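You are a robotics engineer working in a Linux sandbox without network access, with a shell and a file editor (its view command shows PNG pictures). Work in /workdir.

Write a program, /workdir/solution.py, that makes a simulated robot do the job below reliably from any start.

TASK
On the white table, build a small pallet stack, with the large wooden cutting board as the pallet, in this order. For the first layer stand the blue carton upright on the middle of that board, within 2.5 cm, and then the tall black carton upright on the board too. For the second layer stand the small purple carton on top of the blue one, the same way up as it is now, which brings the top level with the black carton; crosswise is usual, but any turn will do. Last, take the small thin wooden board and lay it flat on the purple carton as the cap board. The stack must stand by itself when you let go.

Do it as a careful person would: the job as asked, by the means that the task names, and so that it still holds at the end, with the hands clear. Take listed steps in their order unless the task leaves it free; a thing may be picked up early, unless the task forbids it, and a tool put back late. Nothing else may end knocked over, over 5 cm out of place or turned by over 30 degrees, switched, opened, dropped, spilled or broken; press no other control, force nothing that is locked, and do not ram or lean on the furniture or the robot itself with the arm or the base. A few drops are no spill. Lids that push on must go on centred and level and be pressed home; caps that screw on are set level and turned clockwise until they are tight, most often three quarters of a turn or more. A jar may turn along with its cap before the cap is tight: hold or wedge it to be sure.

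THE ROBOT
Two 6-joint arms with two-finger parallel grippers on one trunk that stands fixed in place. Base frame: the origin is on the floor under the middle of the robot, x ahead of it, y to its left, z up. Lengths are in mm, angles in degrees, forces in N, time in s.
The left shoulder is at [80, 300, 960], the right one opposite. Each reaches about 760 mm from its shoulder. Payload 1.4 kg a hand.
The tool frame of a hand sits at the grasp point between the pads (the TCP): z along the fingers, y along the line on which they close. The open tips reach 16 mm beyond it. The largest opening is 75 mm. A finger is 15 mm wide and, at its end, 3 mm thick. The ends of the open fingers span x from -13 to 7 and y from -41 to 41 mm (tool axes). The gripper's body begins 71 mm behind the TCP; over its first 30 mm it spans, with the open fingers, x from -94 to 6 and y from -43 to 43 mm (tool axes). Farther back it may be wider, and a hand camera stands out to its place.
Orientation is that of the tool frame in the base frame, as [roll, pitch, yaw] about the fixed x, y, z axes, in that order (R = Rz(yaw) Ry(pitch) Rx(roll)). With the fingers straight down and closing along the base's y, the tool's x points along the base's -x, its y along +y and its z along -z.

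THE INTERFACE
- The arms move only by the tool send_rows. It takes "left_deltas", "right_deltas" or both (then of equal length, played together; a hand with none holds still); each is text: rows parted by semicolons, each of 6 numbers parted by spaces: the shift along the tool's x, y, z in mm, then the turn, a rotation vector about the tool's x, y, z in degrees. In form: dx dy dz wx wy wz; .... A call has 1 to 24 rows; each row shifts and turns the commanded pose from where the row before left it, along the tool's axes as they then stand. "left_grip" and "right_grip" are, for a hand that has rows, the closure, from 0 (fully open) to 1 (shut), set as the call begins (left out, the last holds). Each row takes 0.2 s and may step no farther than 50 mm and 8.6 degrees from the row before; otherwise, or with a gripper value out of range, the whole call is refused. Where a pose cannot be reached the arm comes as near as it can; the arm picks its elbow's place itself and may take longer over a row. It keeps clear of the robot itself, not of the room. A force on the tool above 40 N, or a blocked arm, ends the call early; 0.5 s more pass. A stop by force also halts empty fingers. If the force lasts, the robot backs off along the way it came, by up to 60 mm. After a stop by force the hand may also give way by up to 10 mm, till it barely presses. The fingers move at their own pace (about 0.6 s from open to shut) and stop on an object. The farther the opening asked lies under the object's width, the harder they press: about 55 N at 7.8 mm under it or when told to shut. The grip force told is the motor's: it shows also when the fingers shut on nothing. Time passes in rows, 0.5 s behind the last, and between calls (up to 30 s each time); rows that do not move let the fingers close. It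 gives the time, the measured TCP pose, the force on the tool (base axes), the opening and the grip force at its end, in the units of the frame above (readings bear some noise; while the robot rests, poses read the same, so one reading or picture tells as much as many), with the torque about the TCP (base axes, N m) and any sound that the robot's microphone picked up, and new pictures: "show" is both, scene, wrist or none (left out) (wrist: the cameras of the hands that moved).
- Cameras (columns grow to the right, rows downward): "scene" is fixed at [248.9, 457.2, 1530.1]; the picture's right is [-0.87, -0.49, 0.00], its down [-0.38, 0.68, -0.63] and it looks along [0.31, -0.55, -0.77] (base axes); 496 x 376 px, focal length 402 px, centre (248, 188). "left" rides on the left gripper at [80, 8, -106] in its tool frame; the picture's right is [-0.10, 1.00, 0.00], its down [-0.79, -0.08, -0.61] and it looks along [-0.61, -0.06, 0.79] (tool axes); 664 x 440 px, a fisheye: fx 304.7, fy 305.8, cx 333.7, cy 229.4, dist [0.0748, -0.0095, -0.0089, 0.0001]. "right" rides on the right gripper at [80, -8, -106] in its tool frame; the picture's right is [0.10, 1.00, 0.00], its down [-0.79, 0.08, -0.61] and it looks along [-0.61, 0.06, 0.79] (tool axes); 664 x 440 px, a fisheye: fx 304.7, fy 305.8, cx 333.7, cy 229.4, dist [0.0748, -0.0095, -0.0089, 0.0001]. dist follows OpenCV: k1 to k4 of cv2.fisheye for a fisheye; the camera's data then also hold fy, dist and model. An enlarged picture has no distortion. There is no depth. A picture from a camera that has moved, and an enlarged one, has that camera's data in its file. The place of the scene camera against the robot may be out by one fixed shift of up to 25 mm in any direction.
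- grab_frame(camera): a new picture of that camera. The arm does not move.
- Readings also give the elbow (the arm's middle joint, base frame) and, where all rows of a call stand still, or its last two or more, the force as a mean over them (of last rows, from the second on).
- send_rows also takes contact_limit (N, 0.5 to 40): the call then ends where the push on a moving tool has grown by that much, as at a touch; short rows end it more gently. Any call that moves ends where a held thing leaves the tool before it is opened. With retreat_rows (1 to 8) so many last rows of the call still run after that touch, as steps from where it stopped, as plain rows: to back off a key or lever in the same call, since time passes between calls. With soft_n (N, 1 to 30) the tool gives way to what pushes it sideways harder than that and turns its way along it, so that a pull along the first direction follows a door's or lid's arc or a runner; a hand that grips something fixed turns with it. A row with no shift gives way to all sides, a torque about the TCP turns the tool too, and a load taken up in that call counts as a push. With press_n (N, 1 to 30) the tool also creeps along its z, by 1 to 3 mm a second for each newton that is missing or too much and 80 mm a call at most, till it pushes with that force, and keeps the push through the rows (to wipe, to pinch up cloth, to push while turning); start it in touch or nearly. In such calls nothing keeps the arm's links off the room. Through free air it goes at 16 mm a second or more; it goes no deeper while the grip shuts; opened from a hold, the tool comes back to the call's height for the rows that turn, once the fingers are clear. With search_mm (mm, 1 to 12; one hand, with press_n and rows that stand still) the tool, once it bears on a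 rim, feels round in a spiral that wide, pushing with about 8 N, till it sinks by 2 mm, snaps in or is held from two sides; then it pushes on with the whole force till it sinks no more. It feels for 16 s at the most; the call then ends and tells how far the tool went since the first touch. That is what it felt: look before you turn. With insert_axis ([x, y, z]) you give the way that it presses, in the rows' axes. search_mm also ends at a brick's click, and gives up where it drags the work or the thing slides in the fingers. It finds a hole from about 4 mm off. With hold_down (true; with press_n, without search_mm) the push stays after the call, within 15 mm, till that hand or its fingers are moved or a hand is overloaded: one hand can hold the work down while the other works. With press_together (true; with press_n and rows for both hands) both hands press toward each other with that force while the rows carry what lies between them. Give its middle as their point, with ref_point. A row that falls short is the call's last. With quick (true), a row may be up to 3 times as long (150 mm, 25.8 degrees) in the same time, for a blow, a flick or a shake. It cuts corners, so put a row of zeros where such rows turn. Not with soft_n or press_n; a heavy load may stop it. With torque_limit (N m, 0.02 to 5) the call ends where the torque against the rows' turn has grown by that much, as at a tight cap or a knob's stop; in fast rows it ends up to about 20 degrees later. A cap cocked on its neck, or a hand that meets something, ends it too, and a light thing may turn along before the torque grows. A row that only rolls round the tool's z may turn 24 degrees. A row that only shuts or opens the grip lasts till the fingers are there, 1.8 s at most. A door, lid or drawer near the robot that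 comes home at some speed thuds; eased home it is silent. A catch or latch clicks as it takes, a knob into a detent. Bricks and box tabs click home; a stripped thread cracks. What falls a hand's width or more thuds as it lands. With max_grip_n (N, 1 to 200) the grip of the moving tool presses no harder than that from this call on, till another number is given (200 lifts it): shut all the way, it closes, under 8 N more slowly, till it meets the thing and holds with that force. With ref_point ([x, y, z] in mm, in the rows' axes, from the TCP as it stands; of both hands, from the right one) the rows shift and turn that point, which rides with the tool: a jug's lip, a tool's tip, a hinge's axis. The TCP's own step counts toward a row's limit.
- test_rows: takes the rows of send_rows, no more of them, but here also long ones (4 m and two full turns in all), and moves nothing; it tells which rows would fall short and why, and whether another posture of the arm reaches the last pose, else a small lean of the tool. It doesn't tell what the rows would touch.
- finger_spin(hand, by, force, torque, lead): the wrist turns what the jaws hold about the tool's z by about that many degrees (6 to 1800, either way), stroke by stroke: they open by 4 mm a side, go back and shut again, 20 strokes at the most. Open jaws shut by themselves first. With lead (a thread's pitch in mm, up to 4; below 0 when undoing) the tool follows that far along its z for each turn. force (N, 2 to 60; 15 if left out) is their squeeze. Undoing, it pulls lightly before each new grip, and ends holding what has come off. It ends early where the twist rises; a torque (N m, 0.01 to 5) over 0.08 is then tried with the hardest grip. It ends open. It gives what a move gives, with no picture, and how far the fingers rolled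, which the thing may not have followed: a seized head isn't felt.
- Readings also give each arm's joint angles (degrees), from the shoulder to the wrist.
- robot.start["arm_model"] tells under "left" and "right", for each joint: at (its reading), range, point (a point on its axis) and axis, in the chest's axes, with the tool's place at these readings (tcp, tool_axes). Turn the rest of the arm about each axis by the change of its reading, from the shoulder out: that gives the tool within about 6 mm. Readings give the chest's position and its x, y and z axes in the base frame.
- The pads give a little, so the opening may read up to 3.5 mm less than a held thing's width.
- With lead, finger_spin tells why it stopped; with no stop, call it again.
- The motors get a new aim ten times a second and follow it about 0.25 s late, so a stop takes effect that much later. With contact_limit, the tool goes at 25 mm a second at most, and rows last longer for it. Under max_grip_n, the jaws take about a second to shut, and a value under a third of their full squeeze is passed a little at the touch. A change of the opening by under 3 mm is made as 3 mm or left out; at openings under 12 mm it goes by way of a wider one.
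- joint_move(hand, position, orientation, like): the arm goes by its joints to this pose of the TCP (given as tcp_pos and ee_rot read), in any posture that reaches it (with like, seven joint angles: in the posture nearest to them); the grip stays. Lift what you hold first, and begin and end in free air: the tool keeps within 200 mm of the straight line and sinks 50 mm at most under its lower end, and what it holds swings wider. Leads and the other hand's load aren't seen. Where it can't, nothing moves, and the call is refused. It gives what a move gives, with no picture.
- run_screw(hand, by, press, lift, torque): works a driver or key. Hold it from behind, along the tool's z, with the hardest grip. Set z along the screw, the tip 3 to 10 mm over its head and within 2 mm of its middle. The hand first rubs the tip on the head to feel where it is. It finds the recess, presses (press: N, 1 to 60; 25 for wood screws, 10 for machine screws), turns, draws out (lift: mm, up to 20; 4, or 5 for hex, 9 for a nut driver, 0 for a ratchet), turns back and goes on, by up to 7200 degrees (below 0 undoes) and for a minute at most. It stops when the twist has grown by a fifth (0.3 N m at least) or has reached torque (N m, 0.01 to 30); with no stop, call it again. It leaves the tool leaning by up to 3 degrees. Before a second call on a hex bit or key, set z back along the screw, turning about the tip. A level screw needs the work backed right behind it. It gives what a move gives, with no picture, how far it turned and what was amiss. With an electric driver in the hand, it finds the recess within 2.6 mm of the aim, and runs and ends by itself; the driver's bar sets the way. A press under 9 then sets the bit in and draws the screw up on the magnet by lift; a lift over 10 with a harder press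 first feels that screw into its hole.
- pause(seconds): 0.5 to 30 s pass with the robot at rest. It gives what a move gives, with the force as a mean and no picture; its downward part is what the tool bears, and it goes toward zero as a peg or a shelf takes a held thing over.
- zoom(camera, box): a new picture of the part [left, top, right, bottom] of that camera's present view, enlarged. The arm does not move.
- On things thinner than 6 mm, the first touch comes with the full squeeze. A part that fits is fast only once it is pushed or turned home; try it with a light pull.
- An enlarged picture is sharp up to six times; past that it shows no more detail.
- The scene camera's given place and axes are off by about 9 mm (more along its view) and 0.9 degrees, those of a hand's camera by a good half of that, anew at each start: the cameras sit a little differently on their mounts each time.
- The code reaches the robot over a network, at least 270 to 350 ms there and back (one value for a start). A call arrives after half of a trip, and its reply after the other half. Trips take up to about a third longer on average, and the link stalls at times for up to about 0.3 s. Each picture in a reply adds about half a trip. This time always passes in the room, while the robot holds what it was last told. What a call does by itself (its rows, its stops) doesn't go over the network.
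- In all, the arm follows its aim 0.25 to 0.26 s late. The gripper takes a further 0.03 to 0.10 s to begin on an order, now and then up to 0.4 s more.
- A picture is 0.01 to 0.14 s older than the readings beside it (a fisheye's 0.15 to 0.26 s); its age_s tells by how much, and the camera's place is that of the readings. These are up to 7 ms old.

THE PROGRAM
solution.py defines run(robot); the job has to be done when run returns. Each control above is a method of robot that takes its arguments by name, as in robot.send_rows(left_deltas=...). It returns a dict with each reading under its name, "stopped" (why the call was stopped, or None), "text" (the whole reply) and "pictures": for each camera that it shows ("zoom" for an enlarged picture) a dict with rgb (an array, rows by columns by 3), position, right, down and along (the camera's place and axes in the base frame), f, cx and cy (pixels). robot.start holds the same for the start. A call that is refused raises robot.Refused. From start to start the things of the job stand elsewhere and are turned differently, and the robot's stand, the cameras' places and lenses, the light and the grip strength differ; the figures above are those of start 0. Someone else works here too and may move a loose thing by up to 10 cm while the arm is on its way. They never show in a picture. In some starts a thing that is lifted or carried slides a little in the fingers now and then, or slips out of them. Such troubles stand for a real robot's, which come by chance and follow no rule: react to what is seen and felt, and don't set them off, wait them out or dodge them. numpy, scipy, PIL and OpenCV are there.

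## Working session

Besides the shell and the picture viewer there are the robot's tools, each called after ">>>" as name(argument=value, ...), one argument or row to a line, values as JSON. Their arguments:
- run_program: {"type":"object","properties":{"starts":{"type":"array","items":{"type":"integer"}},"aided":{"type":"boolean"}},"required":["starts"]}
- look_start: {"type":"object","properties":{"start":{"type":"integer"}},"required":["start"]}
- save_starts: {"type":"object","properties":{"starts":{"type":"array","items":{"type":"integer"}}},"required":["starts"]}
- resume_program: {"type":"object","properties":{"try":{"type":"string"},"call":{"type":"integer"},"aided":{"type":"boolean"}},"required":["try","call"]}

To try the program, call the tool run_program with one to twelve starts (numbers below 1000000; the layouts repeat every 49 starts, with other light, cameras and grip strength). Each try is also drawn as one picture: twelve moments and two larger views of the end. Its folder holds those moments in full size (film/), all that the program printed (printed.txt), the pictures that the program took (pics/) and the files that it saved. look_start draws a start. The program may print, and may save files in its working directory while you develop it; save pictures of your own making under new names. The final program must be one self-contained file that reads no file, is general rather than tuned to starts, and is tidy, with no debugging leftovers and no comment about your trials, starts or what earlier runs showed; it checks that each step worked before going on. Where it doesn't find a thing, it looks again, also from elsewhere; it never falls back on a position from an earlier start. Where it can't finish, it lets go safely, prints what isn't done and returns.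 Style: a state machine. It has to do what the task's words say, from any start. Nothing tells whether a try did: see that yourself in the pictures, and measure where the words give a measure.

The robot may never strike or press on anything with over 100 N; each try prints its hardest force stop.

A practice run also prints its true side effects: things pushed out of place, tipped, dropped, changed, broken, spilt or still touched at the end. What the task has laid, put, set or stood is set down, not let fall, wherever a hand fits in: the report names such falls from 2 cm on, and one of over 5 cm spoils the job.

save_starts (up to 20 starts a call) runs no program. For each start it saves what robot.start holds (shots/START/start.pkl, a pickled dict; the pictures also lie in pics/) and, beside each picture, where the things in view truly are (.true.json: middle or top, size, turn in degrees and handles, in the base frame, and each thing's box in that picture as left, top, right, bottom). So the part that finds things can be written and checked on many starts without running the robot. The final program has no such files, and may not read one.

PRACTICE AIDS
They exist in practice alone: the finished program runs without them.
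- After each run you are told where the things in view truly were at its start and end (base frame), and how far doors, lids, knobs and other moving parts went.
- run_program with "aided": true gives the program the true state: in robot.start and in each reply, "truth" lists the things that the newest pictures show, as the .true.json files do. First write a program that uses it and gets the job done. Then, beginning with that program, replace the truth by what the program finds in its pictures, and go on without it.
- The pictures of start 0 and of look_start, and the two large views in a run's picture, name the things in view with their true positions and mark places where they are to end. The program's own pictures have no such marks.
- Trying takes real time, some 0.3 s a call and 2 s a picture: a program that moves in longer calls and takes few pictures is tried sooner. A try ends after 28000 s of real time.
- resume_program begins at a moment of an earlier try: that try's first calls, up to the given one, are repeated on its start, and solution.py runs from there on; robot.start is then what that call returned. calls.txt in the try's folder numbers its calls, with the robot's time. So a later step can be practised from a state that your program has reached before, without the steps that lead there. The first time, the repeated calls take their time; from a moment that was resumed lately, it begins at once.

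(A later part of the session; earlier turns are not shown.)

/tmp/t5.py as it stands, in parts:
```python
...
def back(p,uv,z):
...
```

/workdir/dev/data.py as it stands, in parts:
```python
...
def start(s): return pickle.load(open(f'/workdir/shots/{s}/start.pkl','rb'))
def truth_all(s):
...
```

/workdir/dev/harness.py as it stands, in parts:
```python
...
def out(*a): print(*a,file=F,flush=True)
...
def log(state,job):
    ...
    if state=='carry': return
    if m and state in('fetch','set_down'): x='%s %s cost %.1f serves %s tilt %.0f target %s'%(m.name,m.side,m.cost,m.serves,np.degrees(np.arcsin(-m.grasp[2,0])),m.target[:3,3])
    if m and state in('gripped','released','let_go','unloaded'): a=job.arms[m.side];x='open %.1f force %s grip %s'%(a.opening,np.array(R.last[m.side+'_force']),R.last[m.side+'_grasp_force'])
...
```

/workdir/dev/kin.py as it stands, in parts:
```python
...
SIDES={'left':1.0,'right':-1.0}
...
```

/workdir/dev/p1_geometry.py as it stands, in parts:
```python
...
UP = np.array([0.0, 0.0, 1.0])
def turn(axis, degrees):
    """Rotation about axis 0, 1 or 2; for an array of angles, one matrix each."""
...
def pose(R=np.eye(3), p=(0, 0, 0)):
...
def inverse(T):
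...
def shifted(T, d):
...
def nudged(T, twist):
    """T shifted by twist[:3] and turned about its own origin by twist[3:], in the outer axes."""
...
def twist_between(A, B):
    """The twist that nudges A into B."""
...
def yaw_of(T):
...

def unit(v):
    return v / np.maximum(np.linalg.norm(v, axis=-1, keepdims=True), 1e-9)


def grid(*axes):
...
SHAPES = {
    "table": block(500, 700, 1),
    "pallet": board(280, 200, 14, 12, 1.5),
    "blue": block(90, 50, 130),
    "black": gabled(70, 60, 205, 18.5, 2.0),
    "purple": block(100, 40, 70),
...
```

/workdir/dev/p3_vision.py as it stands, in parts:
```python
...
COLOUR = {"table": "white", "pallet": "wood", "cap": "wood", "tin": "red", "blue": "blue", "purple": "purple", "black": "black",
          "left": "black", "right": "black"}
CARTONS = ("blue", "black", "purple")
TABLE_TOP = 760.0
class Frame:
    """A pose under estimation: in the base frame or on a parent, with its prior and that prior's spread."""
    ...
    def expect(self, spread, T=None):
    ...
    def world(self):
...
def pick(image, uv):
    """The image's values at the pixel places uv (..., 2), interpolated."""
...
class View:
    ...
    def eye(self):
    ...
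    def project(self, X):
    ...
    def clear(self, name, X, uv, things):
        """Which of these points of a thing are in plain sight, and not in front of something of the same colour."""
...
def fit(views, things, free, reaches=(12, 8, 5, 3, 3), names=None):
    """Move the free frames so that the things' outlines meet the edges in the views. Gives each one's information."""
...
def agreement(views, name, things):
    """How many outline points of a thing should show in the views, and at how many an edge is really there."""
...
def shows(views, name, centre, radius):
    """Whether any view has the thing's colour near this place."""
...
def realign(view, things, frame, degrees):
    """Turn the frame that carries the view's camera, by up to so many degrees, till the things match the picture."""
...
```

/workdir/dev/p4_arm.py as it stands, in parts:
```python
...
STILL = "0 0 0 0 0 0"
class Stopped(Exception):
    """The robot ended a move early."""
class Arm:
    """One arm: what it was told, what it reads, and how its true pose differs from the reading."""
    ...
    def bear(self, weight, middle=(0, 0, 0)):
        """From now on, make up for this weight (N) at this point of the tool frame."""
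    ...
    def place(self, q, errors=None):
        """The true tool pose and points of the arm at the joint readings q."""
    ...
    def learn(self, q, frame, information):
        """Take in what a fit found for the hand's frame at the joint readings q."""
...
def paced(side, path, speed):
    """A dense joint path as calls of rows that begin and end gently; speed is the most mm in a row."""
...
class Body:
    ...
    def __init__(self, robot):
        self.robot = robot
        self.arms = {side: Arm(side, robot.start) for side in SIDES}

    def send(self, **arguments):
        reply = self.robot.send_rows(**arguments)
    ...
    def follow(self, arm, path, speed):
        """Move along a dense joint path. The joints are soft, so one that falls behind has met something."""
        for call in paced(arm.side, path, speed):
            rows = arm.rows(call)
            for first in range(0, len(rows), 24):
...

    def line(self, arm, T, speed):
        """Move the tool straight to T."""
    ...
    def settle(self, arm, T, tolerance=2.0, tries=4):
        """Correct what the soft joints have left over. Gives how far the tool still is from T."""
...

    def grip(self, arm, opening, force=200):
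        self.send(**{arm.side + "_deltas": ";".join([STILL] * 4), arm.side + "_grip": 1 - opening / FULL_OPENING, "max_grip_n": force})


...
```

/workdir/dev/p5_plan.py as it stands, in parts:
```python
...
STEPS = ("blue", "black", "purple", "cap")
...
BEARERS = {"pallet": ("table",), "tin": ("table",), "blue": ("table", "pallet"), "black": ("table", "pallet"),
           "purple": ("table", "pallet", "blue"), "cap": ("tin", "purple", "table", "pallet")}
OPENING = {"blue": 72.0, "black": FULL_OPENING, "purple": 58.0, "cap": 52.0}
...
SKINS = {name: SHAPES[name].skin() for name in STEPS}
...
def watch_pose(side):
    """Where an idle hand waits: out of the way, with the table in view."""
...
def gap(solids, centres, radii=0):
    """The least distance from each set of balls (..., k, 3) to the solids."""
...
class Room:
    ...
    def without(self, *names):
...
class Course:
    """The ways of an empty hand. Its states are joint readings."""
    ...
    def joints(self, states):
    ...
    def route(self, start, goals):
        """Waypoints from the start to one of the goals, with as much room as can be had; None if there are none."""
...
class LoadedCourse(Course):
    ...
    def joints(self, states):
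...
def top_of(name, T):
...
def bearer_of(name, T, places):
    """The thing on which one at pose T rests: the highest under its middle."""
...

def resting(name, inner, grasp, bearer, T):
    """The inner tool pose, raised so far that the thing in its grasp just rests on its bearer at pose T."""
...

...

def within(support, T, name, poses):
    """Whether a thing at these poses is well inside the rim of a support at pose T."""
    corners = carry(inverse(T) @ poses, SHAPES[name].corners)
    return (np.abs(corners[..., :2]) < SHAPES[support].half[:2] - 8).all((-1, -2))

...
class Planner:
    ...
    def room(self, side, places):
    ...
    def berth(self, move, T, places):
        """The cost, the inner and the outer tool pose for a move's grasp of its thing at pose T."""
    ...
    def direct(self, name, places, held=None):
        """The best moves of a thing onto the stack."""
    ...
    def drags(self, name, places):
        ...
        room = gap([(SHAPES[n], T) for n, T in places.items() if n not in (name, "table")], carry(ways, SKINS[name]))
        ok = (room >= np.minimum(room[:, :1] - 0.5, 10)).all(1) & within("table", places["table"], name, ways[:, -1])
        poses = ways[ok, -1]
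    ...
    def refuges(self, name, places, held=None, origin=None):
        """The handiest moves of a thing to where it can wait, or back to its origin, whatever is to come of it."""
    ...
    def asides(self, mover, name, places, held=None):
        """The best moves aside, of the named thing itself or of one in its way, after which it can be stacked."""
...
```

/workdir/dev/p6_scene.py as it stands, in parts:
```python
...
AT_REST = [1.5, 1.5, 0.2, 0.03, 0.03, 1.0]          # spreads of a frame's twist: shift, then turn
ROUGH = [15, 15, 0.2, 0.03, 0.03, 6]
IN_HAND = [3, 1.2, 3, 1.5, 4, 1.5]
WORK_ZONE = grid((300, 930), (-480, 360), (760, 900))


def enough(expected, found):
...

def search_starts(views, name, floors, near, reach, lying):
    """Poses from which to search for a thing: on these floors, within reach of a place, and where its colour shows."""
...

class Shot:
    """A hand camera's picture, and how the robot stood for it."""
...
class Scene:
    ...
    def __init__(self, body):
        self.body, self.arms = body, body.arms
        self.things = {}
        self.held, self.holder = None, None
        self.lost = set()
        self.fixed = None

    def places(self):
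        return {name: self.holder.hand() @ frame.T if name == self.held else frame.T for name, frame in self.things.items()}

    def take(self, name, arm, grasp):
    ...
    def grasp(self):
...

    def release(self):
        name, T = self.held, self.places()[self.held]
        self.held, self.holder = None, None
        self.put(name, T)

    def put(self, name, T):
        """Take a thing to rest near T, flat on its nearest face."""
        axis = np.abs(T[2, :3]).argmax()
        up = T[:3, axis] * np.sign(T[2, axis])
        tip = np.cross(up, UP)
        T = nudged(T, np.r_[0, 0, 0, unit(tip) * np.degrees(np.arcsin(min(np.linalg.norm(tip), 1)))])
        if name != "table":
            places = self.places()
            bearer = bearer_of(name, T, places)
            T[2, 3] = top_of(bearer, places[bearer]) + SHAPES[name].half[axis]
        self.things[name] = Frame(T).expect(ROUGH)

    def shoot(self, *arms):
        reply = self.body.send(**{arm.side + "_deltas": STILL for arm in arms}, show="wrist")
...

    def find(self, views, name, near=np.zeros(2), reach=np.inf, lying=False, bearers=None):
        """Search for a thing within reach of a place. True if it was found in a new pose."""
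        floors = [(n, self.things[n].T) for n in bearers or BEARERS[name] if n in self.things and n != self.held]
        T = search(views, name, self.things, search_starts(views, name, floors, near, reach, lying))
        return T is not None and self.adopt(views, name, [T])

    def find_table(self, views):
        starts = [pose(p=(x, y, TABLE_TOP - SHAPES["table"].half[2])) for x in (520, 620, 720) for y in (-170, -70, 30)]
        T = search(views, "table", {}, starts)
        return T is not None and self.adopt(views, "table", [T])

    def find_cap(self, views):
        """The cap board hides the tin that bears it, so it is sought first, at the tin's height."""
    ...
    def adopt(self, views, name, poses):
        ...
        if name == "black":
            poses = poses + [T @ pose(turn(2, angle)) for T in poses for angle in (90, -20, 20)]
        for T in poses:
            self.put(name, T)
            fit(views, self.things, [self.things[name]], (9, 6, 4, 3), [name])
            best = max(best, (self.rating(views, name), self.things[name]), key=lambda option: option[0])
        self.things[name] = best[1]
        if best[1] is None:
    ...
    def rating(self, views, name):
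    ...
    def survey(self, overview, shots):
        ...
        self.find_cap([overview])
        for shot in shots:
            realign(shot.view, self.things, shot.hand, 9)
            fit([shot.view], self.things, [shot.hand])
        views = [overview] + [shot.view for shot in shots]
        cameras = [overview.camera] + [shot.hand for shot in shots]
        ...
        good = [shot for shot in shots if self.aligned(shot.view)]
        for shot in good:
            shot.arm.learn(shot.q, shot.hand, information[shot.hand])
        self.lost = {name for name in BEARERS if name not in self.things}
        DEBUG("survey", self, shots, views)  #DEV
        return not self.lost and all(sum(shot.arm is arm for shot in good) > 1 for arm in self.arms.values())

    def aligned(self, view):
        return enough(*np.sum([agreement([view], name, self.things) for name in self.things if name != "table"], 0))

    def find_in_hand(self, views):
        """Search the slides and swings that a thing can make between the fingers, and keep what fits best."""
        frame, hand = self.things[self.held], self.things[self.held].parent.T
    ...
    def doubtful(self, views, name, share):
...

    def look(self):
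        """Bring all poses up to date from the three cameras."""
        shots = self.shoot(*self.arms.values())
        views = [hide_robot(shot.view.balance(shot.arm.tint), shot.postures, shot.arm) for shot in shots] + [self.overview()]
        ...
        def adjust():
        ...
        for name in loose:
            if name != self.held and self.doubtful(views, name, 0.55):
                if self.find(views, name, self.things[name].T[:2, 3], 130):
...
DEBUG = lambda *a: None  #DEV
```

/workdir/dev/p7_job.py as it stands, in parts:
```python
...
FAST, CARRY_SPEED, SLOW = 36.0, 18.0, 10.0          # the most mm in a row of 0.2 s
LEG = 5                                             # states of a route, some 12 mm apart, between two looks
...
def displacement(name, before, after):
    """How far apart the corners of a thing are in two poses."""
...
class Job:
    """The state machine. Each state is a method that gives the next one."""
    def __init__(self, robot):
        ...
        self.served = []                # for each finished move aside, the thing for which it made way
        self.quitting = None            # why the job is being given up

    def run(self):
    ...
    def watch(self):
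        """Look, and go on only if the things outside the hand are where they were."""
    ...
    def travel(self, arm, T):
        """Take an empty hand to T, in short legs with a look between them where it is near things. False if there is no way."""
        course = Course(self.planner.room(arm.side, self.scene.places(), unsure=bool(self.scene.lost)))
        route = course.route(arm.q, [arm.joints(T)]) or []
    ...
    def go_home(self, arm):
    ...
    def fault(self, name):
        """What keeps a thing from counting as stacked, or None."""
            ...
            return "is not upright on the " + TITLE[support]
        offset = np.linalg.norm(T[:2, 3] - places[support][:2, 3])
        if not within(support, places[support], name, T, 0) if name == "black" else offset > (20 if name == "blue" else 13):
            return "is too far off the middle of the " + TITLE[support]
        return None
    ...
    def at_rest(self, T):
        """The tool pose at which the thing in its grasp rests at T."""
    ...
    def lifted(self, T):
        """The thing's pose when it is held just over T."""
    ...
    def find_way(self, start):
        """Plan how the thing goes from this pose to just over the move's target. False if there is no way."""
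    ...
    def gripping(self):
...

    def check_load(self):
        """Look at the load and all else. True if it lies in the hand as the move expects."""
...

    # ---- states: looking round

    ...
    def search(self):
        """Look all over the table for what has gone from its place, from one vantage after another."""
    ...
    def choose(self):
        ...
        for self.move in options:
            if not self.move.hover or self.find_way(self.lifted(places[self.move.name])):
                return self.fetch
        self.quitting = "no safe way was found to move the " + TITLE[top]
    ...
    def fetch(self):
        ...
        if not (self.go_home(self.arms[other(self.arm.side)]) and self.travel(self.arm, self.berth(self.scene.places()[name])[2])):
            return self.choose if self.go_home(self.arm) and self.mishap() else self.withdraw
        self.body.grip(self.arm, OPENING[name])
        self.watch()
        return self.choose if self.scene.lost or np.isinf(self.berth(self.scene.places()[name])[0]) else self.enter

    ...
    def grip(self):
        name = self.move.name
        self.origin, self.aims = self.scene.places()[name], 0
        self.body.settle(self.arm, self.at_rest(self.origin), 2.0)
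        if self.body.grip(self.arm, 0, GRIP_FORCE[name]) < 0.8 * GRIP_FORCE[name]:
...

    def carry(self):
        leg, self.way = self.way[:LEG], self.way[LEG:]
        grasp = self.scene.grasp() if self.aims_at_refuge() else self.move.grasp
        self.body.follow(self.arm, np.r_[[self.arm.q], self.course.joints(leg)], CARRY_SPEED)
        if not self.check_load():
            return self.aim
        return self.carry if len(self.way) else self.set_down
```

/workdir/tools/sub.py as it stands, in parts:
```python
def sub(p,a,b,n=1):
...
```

```bash
cd /workdir; cat > /tmp/e7.py <<'E'
import sys;sys.path.insert(0,'/workdir/tools')
from sub import *
# ---- job
sub('p7_job.py',', unsure=bool(self.scene.lost)','')
sub('p7_job.py','''        self.quitting = None            # why the job is being given up
''','''        self.swinging = False           # whether the held thing is left to swing back as it is set down
        self.quitting = None            # why the job is being given up
''')
sub('p7_job.py','''        offset = np.linalg.norm(T[:2, 3] - places[support][:2, 3])
        if not within(support, places[support], name, T, 0) if name == "black" else offset > (20 if name == "blue" else 13):
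''','''        offset = np.linalg.norm(T[:2, 3] - places[support][:2, 3])
        if offset > MOST_OFFSET[name] or (support == "pallet" and not within(support, places[support], name, T, 0)):
''')
sub('p7_job.py','''TITLE = ''','''MOST_OFFSET = {"blue": 20.0, "black": np.inf, "purple": 13.0, "cap": 13.0}      # from the middle of the support
TITLE = ''')
cut('p7_job.py','    def check_load','    # ---- states: looking','''    def hold(self):
        """The grasp to reckon with: as it is seen, or as it will be once the thing has swung back between the fingers."""
        T, hand = self.scene.places()[self.move.name], self.arm.hand()
        return inverse(levelled(T, hand[:3, 3]) if self.swinging else T) @ hand

    def check_load(self):
        """Look at the load and all else. True if it lies in the hand as the move expects."""
        if not self.gripping():
            raise Stopped("the %s has left the hand" % TITLE[self.move.name])
        self.watch()
        return displacement(self.move.name, inverse(self.move.grasp), inverse(self.hold())) < 8

    def destinations(self):
        """The moves for the thing in the hand, from the one that was meant to the last resorts."""
        side, name, serves, places = self.move.side, self.move.name, self.move.serves, self.scene.places()
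        self.swinging = False
        if not self.quitting and self.aims < 12:
            if not serves:
                yield from self.planner.direct(name, places, (side, self.hold()))
            yield from self.planner.asides(name, serves or name, places, (side, self.hold()))
        for self.swinging in (False, True):
            yield from self.planner.refuges(name, places, (side, self.hold()), self.origin)

    def feasible(self):
        """Whether there is a way for the hand to the move's thing, and for the thing to its target."""
        places = self.scene.places()
        if self.move.hover and not self.find_way(self.lifted(places[self.move.name])):
            return False
        outer = self.arm.joints(self.berth(places[self.move.name])[2])
        return Course(self.planner.room(self.move.side, places)).route(self.arm.q, [outer]) is not None

''')
sub('p7_job.py','''            if not self.move.hover or self.find_way(self.lifted(places[self.move.name])):
''','''            if self.feasible():
''')
sub('p7_job.py','''            return self.choose if self.go_home(self.arm) and self.mishap() else self.withdraw
        self.body.grip(self.arm, OPENING[name])
        self.watch()
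''','''            raise Stopped("there is no way to the " + TITLE[name])
        self.body.grip(self.arm, OPENING[name])
        self.watch()
        self.scene.insist_on(name)
''')
sub('p7_job.py','''        self.origin, self.aims = self.scene.places()[name], 0
''','''        self.origin, self.aims, self.swinging = self.scene.places()[name], 0, False
''')
cut('p7_job.py','    def carry(self)',None,'''    def carry(self):
        leg, self.way = self.way[:LEG], self.way[LEG:]
        self.body.follow(self.arm, np.r_[[self.arm.q], self.course.joints(leg)], CARRY_SPEED)
        if not self.check_load():
            return self.aim
        return self.carry if len(self.way) else self.set_down

    def set_down(self):
        """Lower the thing in steps, each aimed anew, till it is seen to rest on its place."""
        name = self.move.name
        bearer = bearer_of(name, self.move.target, self.course.room.places)
        on_bearer = inverse(self.course.room.places[bearer]) @ self.move.target
        for height in (8, -1, -1.5, -2):
            self.move.grasp, self.move.target = self.hold(), self.scene.places()[bearer] @ on_bearer
            if np.isinf(self.berth(self.move.target)[0]) and not self.tolerable():
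                break
            T = shifted(self.at_rest(self.move.target), height * UP)
            self.body.line(self.arm, T, SLOW / 2)
            self.body.settle(self.arm, T, 2.5, 2 if height > 0 else 1)
            self.check_load()
            miss = twist_between(self.scene.places()[bearer] @ on_bearer, self.scene.places()[name])
            if height < 0 and np.linalg.norm(miss[:2]) < 7 and miss[2] < 4:
                return self.let_go
        return self.aim

    def lower(self):
        """The last resort: straight down onto whatever is below."""
        name, places, drops = self.move.name, self.scene.places(), np.arange(0, 260, 2)
        skins = carry(shifted(places[name], -drops[:, None] * UP), SKINS[name])
        drop = drops[(gap(self.planner.room(self.move.side, places).without(name), skins) < 1).argmax()]
        self.body.line(self.arm, shifted(self.arm.hand(), -drop * UP), SLOW / 2)
        self.open_hand()
        self.scene.look()
        return self.choose

    def let_go(self):
        _, inner, outer = self.berth(self.move.target)
        self.served.append(self.move.serves)
        self.open_hand()
        self.body.settle(self.arm, inner, 4.0, 1)
        self.body.line(self.arm, outer, SLOW)
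        self.scene.look()
        return self.choose

    # ---- states: mishaps and the end

    def recover(self):
        """After a stop: back off from what was met, or open a hand that has lost its thing, and look."""
        if self.move and self.arm.opening < OPENING[self.move.name] - 8 and not (self.scene.held and self.gripping()):
            self.open_hand()
        else:
            self.body.back_off()
        if not self.scene.things:
            return self.survey
        self.scene.look()
        return self.aim if self.scene.held else self.choose

    def withdraw(self):
        """Take both hands clear, and see once more how the stack stands."""
        for arm in self.arms.values():
            self.go_home(arm)
        self.scene.look()
        return self.choose if not self.quitting and any(self.fault(name) for name in STEPS) else self.report

    def report(self):
        faults = ["The %s %s." % (TITLE[name], self.fault(name)) for name in STEPS if self.fault(name)]
        print("Not done: %s." % self.quitting if faults else "The stack is built.", *faults)
        return None


LOG = lambda *a: None  #DEV


def run(robot):
    Job(robot).run()
''')
sub('p7_job.py','''            if np.isinf(self.berth(self.move.target)[0]) and not self.tolerable():
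                break
''','')
sub('p7_job.py','''    def hold(self):''','''    def open_hand(self):
        """Stop bearing the thing, then open the fingers."""
        self.arm.bear(0)
        self.body.line(self.arm, self.arm.hand(), SLOW)
        LOG("unloaded", self)  #DEV
        self.body.grip(self.arm, OPENING[self.move.name])
        self.scene.release()
        LOG("released", self)  #DEV

    def hold(self):''')
# ---- plan
sub('p5_plan.py','def within(support, T, name, poses):\n    """Whether a thing at these poses is well inside','def within(support, T, name, poses, margin):\n    """Whether a thing at these poses is so far inside')
sub('p5_plan.py','SHAPES[support].half[:2] - 8).all((-1, -2))','SHAPES[support].half[:2] - margin).all((-1, -2))')
sub('p5_plan.py','name, ways[:, -1])','name, ways[:, -1], 8)')
sub('p5_plan.py','''def resting(''','''def topmost(name, places):
    """The uppermost of the things that rest on this one, or else itself."""
    loads = [n for n in STEPS if bearer_of(n, places[n], places) == name]
    return topmost(loads[0], places) if loads else name


def resting(''')
sub('p1_geometry.py','''def unit(v):''','''def levelled(T, pivot):
    """T tipped about a point till its most nearly upright axis is upright."""
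    axis = np.abs(T[2, :3]).argmax()
    tip = np.cross(T[:3, axis] * np.sign(T[2, axis]), UP)
    R = Rotation.from_rotvec(unit(tip) * np.arcsin(min(np.linalg.norm(tip), 1))).as_matrix()
    return pose(R, pivot - R @ pivot) @ T


def unit(v):''')
# ---- arm
sub('p4_arm.py','''        self.arms = {side: Arm(side, robot.start) for side in SIDES}
''','''        self.arms = {side: Arm(side, robot.start) for side in SIDES}
        self.latest = None              # the arm that moved last, and where its hand came from
''')
sub('p4_arm.py','''        for call in paced(arm.side, path, speed):
''','''        self.latest = arm, arm.hand()
        for call in paced(arm.side, path, speed):
''')
cut('p4_arm.py','    def grip(self, arm','NOTE = ','''    def back_off(self):
        """Take the hand that moved last a little way back."""
        if self.latest:
            arm, before = self.latest
            way = twist_between(arm.hand(), before)
            self.line(arm, nudged(arm.hand(), way * 25 / max(np.linalg.norm(way[:3]), 25)), 10)

    def grip(self, arm, opening, force=200):
        """Move the fingers. Gives the force with which they press."""
        side = arm.side
        reply = self.send(**{side + "_deltas": ";".join([STILL] * 4), side + "_grip": 1 - opening / FULL_OPENING}, max_grip_n=force)
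        return reply[side + "_grasp_force"]


''')
# ---- scene
cut('p6_scene.py','def search_starts','class Shot','''def search_starts(views, name, floors, near, reach, fallen):
    """Poses from which to search for a thing: on these floors, within reach of a place, and where its colour shows."""
    rests = [np.eye(3)] + ([turn(0, 90), turn(1, 90)] if fallen and name in CARTONS else [])
    poses = []
    for floor, T in floors:
        counts = np.ceil(SHAPES[floor].half[:2] / 50 - 0.01) + 2 * (floor == "table")
        cells = carry(T, grid(*[100 * (np.arange(n) - (n - 1) / 2) for n in counts], [SHAPES[floor].half[2]]))
        for cell in cells[np.linalg.norm(cells[:, :2] - near[:2], axis=1) < reach + 70]:
            for R in rests:
                middle = cell + np.abs(R[2]) @ SHAPES[name].half * UP
                if shows(views, name, middle, 50):
                    poses += [pose(turn(2, yaw) @ R, middle) for yaw in range(0, 1 if name == "tin" else 180, 15)]
    return poses


''')
sub('p6_scene.py','''        self.things = {}
        self.held, self.holder = None, None
        self.lost = set()
        self.fixed = None
''','''        self.held, self.holder = None, None
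        self.fixed = None
        self.forget()

    def forget(self):
        self.things, self.lost, self.vague = {}, set(), set()
''')
cut('p6_scene.py','    def release(self)','    def shoot','''    def release(self):
        if self.held:
            name, T = self.held, self.places()[self.held]
            self.held, self.holder = None, None
            self.put(name, T)

    def put(self, name, T):
        """Take a thing to rest near T, flat on its nearest face."""
        T = levelled(T, T[:3, 3])
        if name != "table":
            places = self.places()
            bearer = bearer_of(name, T, places)
            T[2, 3] = top_of(bearer, places[bearer]) + np.abs(T[2, :3]) @ SHAPES[name].half
        self.things[name] = Frame(T).expect(ROUGH)

''')
sub('p6_scene.py','reach=np.inf, lying=False, bearers=None','reach=np.inf, fallen=False, bearers=None')
sub('p6_scene.py','floors, near, reach, lying))\n        return','floors, near, reach, fallen))\n        return')
sub('p6_scene.py','''        starts = [pose(p=(x, y, TABLE_TOP - SHAPES["table"].half[2])) for x in (520, 620, 720) for y in (-170, -70, 30)]
        T = search(views, "table", {}, starts)
''','''        T = search(views, "table", self.things, list(shifted(TABLE_GUESS, grid(*[(-100, 0, 100)] * 2, [0]))))
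''')
sub('p6_scene.py','''WORK_ZONE = grid((300, 930), (-480, 360), (760, 900))
''','''WORK_ZONE = grid((300, 930), (-480, 360), (760, 900))
TABLE_GUESS = pose(p=(*WORK_ZONE.mean(0)[:2], TABLE_TOP - SHAPES["table"].half[2]))
''')
sub('p6_scene.py','''            poses = poses + [T @ pose(turn(2, angle)) for T in poses for angle in (90, -20, 20)]
''','''            poses = poses + [T @ pose(R) for T in poses for R in (turn(2, (90, -20, 20)) if T[2, 2] > 0.7 else [turn(0, 180)])]
''')
sub('p6_scene.py','''            best = max(best, (self.rating(views, name), self.things[name]), key=lambda option: option[0])
''','''            if not self.doubtful(views, name, 0.33):
                best = max(best, (self.rating(views, name), self.things[name]), key=lambda option: option[0])
''')
cut('p6_scene.py','''        self.things = {}
        if not self.find_table''','''        views = [overview] + [shot''','''        self.things = {"table": Frame(TABLE_GUESS)}
        for name in ("pallet", "blue", "black", "purple"):
            self.find([overview], name, bearers=["table"])
        self.find_cap([overview])
        on_table = {name: frame for name, frame in self.things.items() if name != "table"}
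        if len(on_table) < 3:
            return False
        for shot in shots:
            realign(shot.view, on_table, shot.hand, 9)
            fit([shot.view], on_table, [shot.hand])
        self.find_table([overview] + [shot.view for shot in shots if self.aligned(shot.view)])
''')
cut('p6_scene.py','''        for shot in good:
''','''    def aligned''','''        self.lost = {name for name in BEARERS if name not in self.things}
        DEBUG("survey", self, shots, views)  #DEV
        if self.lost or self.doubtful(views, "table", 0.3) or any(sum(shot.arm is arm for shot in good) < 2 for arm in self.arms.values()):
            return False
        for shot in good:
            shot.arm.learn(shot.q, shot.hand, information[shot.hand])
        return True

''')
cut('p6_scene.py','    def look(self)','        shots = self.shoot(*','''    def absent(self, views, name):
        """Whether other colours show where a thing should be."""
        X = carry(self.things[name].world(), 0.6 * SHAPES[name].half * grid(*[(-1, 0, 1)] * 3))
        fits = []
        for view in views:
            uv = view.project(X)
            uv = uv[view.clear(name, X, uv, self.things)]
            fits += list(np.maximum(pick(view.colours[COLOUR[name]], uv), pick(view.colours["dark"], uv)))
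        return len(fits) > 8 and np.mean(fits) < 0.5

    def insist_on(self, name):
        """Count a thing as lost unless the last look has shown it clearly."""
        self.lost |= self.vague & {name}

    def look(self, thorough=False):
        """Bring all poses up to date from the three cameras. What doesn't show in its place is sought nearby, or all over."""
''')
cut('p6_scene.py','''            if name != self.held and self.doubtful(views, name, 0.55):''','''        for shot in shots:
            shot.arm.learn(shot.q, shot.hand, information[shot.hand])
        DEBUG("look"''','''            if name != self.held and (name in self.lost or self.doubtful(views, name, 0.55)):
                if self.find(views, name, self.things[name].T[:2, 3], np.inf if thorough else 130, fallen=True):
                    self.things[name].expect(AT_REST)
                    information = adjust()
        self.vague = {name for name in loose if self.doubtful(views, name, 0.33)}
        self.lost = {name for name in loose if name not in ("tin", self.held) and
                     (name in self.vague and self.absent(views, name) or name in self.lost and not self.plain(views, name))}
''')
sub('p6_scene.py','''    def absent(self''','''    def plain(self, views, name):
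        expected, found = agreement(views, name, self.things)
        return expected > 15 and enough(expected, found)

    def absent(self''')
sub('harness.py',"if m and state in('fetch','set_down'): x='%s %s cost %.1f serves %s tilt %.0f target %s'%(m.name,m.side,m.cost,m.serves,np.degrees(np.arcsin(-m.grasp[2,0])),m.target[:3,3])","if m and state in('fetch','set_down'): x='%s %s cost %.1f serves %s%s tilt %.0f at %s target %s'%(m.name,m.side,m.cost,m.serves,'' if m.hover else ' DRAG',np.degrees(np.arcsin(-m.grasp[2,0])),m.grasp[:3,3],m.target[:3,3])")
E
python3 /tmp/e7.py
cat > tools/plan.py <<'E'
import sys,time;sys.path.insert(0,'/workdir/dev')
from data import truth_all,start
from p7_job import *
def desc(m,P,pl):
    T=P[m.name]@m.grasp;z=T[:3,2];a=pl.berth(m,P[m.name],P);b=pl.berth(m,m.target,P)
    if m.name=='cap': x='h%d d%d/%d'%(np.degrees(np.arctan2(z[1],z[0])),round(np.degrees(-a[1][2,2])),round(np.degrees(-b[1][2,2])))
    else: x='t%d b%d d%d'%(round(np.degrees(np.arcsin(-m.grasp[2,0]))),abs(m.grasp[0,3]),SHAPES[m.name].half[2]-m.grasp[2,3])
    return '%s%s %s %.1f/%.1f %s'%(('*' if m.hover else '~') if m.serves else '',m.name[:3],m.side[0],a[0],b[0],x)
class Fake:
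    Refused=KeyError
    def __init__(s,d): s.start=d
def shove(name,P,rng):
    for _ in range(200):
        a=rng.uniform(0,360);T=nudged(P[name],np.r_[rng.uniform(50,100)*turn(2,a)[:,0],0,0,rng.uniform(-15,15)])
        others=[(SHAPES[n],U) for n,U in P.items() if n not in(name,'table')]
        if within('table',P['table'],name,T,10) and gap(others,carry(T,SKINS[name])[None])[0]>15: return T
    return P[name]
def play(s,who=None,seed=0):
    job=Job(Fake(start(s)));P=truth_all(s);out=[];t0=time.process_time();rng=np.random.default_rng(seed)
    for a in job.arms.values(): a.q=a.joints(watch_pose(a.side))
    for it in range(10):
        job.scene.things={n:Frame(T) for n,T in P.items()}
        if who and next((n for n in STEPS if job.fault(n)),None)==who:
            P={**P,who:shove(who,P,rng)};out.append('SHOVE %s %s %.0f'%(who,P[who][:2,3].round(),yaw_of(P[who])));who=None;continue
        st=job.choose()
        if st.__name__!='fetch': break
        m=job.move;out.append(desc(m,P,job.planner)+(' L%d'%len(job.way) if m.hover else ''));job.served.append(m.serves)
        q=job.arm.joints(job.berth(m.target)[2]);P={**P,m.name:m.target};job.arm.opening=OPENING[m.name]
        if Course(job.planner.room(m.side,P)).route(q,[job.arm.q]) is None: out[-1]+=' NOHOME'
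    print(s,'%.0fs'%(time.process_time()-t0),' | '.join(out),'FAIL' if any(job.fault(n) for n in STEPS) else '',flush=True)
    return job,P
if __name__=='__main__':
    for a in sys.argv[1:]:
        a=a.split(':');play(int(a[0]),*a[1:2],*map(int,a[2:]))
E
(python3 tools/plan.py 8 6 3 4 14 > /tmp/pl1.txt 2>&1 &) ; python3 tools/surv.py runs/013_start28 runs/013_start1 runs/013_start16 runs/005_start0 runs/005_start21 runs/012_start39 runs/012_start9; sleep 60; cat /tmp/pl1.txt
```

```text
013_start28 True 20s tab 2.7/0(0.83) pal 0.9/0(0.99) blu 2.0/0(0.93) pur 1.9/0(0.93) tin 1.3/0(0.56) cap 2.3/0(0.90) bla 2.0/0(0.68) minview 0.78(1)
013_start1 True 17s tab 1.2/0(0.78) pal 0.9/0(0.96) blu 1.8/0(0.91) bla 2.4/2(0.73) pur 1.3/1(0.98) tin 1.1/0(0.61) cap 2.4/0(0.91) minview 0.62(1)
013_start16 True 23s tab 2.3/0(0.89) pal 0.5/0(0.99) blu 2.9/0(0.90) bla 1.5/1(0.67) pur 1.4/0(0.94) tin 2.1/0(0.67) cap 2.3/0(0.93) minview 0.82(4)
8 28s *bla l 0.8/0.8 t60 b0 d54 L37 | blu l 0.9/0.9 t70 b0 d42 L21 | bla l 0.8/1.3 t60 b0 d54 L29 | ~pur r 6.0/0.7 t0 b42 d29 | pur r 0.9/1.0 t50 b0 d29 L49 | cap r 1.2/2.2 h-40 d5/5 L35 
6 28s blu l 1.0/1.0 t40 b0 d42 L23 | bla r 1.1/1.1 t70 b0 d54 L30 | ~pur r 5.6/0.8 t-20 b42 d29 | pur r 0.8/0.9 t30 b0 d29 L33 | cap r 3.9/1.1 h-30 d10/0 L36 
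3 66s *bla l 1.0/1.0 t20 b0 d54 L15 | blu l 0.9/5.4 t70 b0 d26 L39 | bla l 0.8/0.9 t70 b0 d54 L33 | ~pur r 0.9/0.8 t-20 b42 d29 | pur r 1.0/0.9 t70 b0 d29 L42 | cap r 0.9/1.2 h-40 d0/0 L40 Traceback (most recent call last):
  File "/workdir/tools/surv.py", line 7, in <module>
    t0=time.process_time();sc,ov,shots=survey_data(d)
                                       ~~~~~~~~~~~^^^
  File "/workdir/dev/replay.py", line 23, in survey_data
    R=Replay(d);body=Body(R);sc=Scene(body);shots=[];ov=None
  File "/workdir/dev/replay.py", line 13, in __init__
    s.log=pickle.load(open(d+'/log.pkl','rb'));s.start=unpack(s.log[0][2]);s.i=0
                                                              ~~~~~~~~^^^
IndexError: tuple index out of range
```

```bash
cd /workdir; cat /tmp/pl1.txt | tail -2; python3 tools/surv.py runs/013_start18 runs/013_start19 runs/013_start30 runs/012_start39 runs/012_start9 runs/012_start10 runs/012_start2 runs/012_start20 runs/012_start29 runs/008_start0
```

```text
6 28s blu l 1.0/1.0 t40 b0 d42 L23 | bla r 1.1/1.1 t70 b0 d54 L30 | ~pur r 5.6/0.8 t-20 b42 d29 | pur r 0.8/0.9 t30 b0 d29 L33 | cap r 3.9/1.1 h-30 d10/0 L36 
3 66s *bla l 1.0/1.0 t20 b0 d54 L15 | blu l 0.9/5.4 t70 b0 d26 L39 | bla l 0.8/0.9 t70 b0 d54 L33 | ~pur r 0.9/0.8 t-20 b42 d29 | pur r 1.0/0.9 t70 b0 d29 L42 | cap r 0.9/1.2 h-40 d0/0 L40 
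013_start18 True 17s tab 1.2/0(0.88) pal 0.5/0(0.99) blu 1.9/0(0.93) bla 1.4/0(0.77) pur 0.9/0(0.90) tin 0.9/0(0.70) cap 1.9/0(0.91) minview 0.78(0)
013_start19 True 16s tab 1.4/0(0.82) pal 0.3/0(0.98) blu 1.2/0(0.91) bla 2.6/1(0.78) pur 1.4/1(0.94) tin 1.5/0(0.62) cap 2.6/0(0.93) minview 0.82(3)
013_start30 True 23s tab 2.3/0(0.86) pal 0.2/0(0.99) blu 2.3/0(0.92) bla 1.6/1(0.77) pur 1.9/0(0.94) tin 1.4/0(0.64) cap 1.8/0(0.91) minview 0.85(6)
012_start39 True 16s tab 1.5/0(0.83) pal 0.4/0(0.94) blu 3.0/0(0.93) bla 1.2/0(0.63) tin 1.7/0(0.50) cap 1.9/0(0.92) pur 1.9/0(0.90) minview 0.77(4)
012_start9 True 16s tab 1.9/0(0.86) pal 0.4/0(0.97) blu 2.7/0(0.91) bla 1.8/1(0.82) pur 1.2/0(0.91) tin 1.5/0(0.68) cap 2.4/0(0.93) minview 0.83(2)
012_start10 True 16s tab 1.3/0(0.85) pal 1.1/0(0.94) blu 1.5/0(0.92) bla 2.0/0(0.74) pur 1.0/0(0.88) tin 0.9/0(0.64) cap 1.9/0(0.90) minview 0.77(0)
012_start2 True 16s tab 1.6/0(0.84) pal 0.5/0(0.94) blu 2.4/0(0.87) bla 2.7/0(0.62) pur 1.9/0(0.92) tin 1.6/0(0.71) cap 2.8/0(0.93) minview 0.64(3)
012_start20 True 15s tab 1.8/0(0.84) pal 0.2/0(0.99) blu 2.5/0(0.95) bla 1.2/0(0.75) pur 1.4/0(0.95) tin 1.4/0(0.65) cap 2.7/0(0.91) minview 0.73(3)
012_start29 True 21s tab 1.6/0(0.79) pal 0.8/0(0.95) blu 2.5/0(0.93) bla 1.1/1(0.72) pur 0.8/0(0.94) tin 0.9/0(0.66) cap 1.8/0(0.92) minview 0.81(0)
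Traceback (most recent call last):
  File "/workdir/tools/surv.py", line 7, in <module>
    t0=time.process_time();sc,ov,shots=survey_data(d)
                                       ~~~~~~~~~~~^^^
  File "/workdir/dev/replay.py", line 23, in survey_data
    R=Replay(d);body=Body(R);sc=Scene(body);shots=[];ov=None
  File "/workdir/dev/replay.py", line 13, in __init__
    s.log=pickle.load(open(d+'/log.pkl','rb'));s.start=unpack(s.log[0][2]);s.i=0
                                                       ~~~~~~^^^^^^^^^^^^^
  File "/workdir/dev/replay.py", line 8, in unpack
    r=dict(r);r['pictures']={k:{**p,'rgb':cv2.imdecode(p['rgb'],1)} for k,p in r.get('pictures',{}).items()};return r
TypeError: cannot convert dictionary update sequence element #0 to a sequence
```

```bash
cd /workdir; cat /tmp/pl1.txt | tail -3; ps aux | grep plan.py | head
```

```text
3 66s *bla l 1.0/1.0 t20 b0 d54 L15 | blu l 0.9/5.4 t70 b0 d26 L39 | bla l 0.8/0.9 t70 b0 d54 L33 | ~pur r 0.9/0.8 t-20 b42 d29 | pur r 1.0/0.9 t70 b0 d29 L42 | cap r 0.9/1.2 h-40 d0/0 L40 
4 37s blu l 4.0/2.5 t70 b0 d26 L37 | bla l 0.8/0.8 t60 b0 d54 L32 | ~pur r 1.6/0.8 t-20 b42 d29 | pur r 0.8/1.5 t50 b0 d18 L41 | cap r 1.2/2.2 h-40 d5/5 L37 
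14 29s blu l 3.6/1.0 t40 b0 d42 L27 | bla l 0.8/0.8 t60 b0 d54 L25 | ~pur r 0.9/0.8 t-30 b42 d29 | pur r 0.8/0.8 t30 b0 d29 L38 | cap r 2.6/1.8 h20 d10/5 L31 
agent     4330  0.0  0.0   4320  2596 ?        S    03:34   0:00 grep plan.py
```

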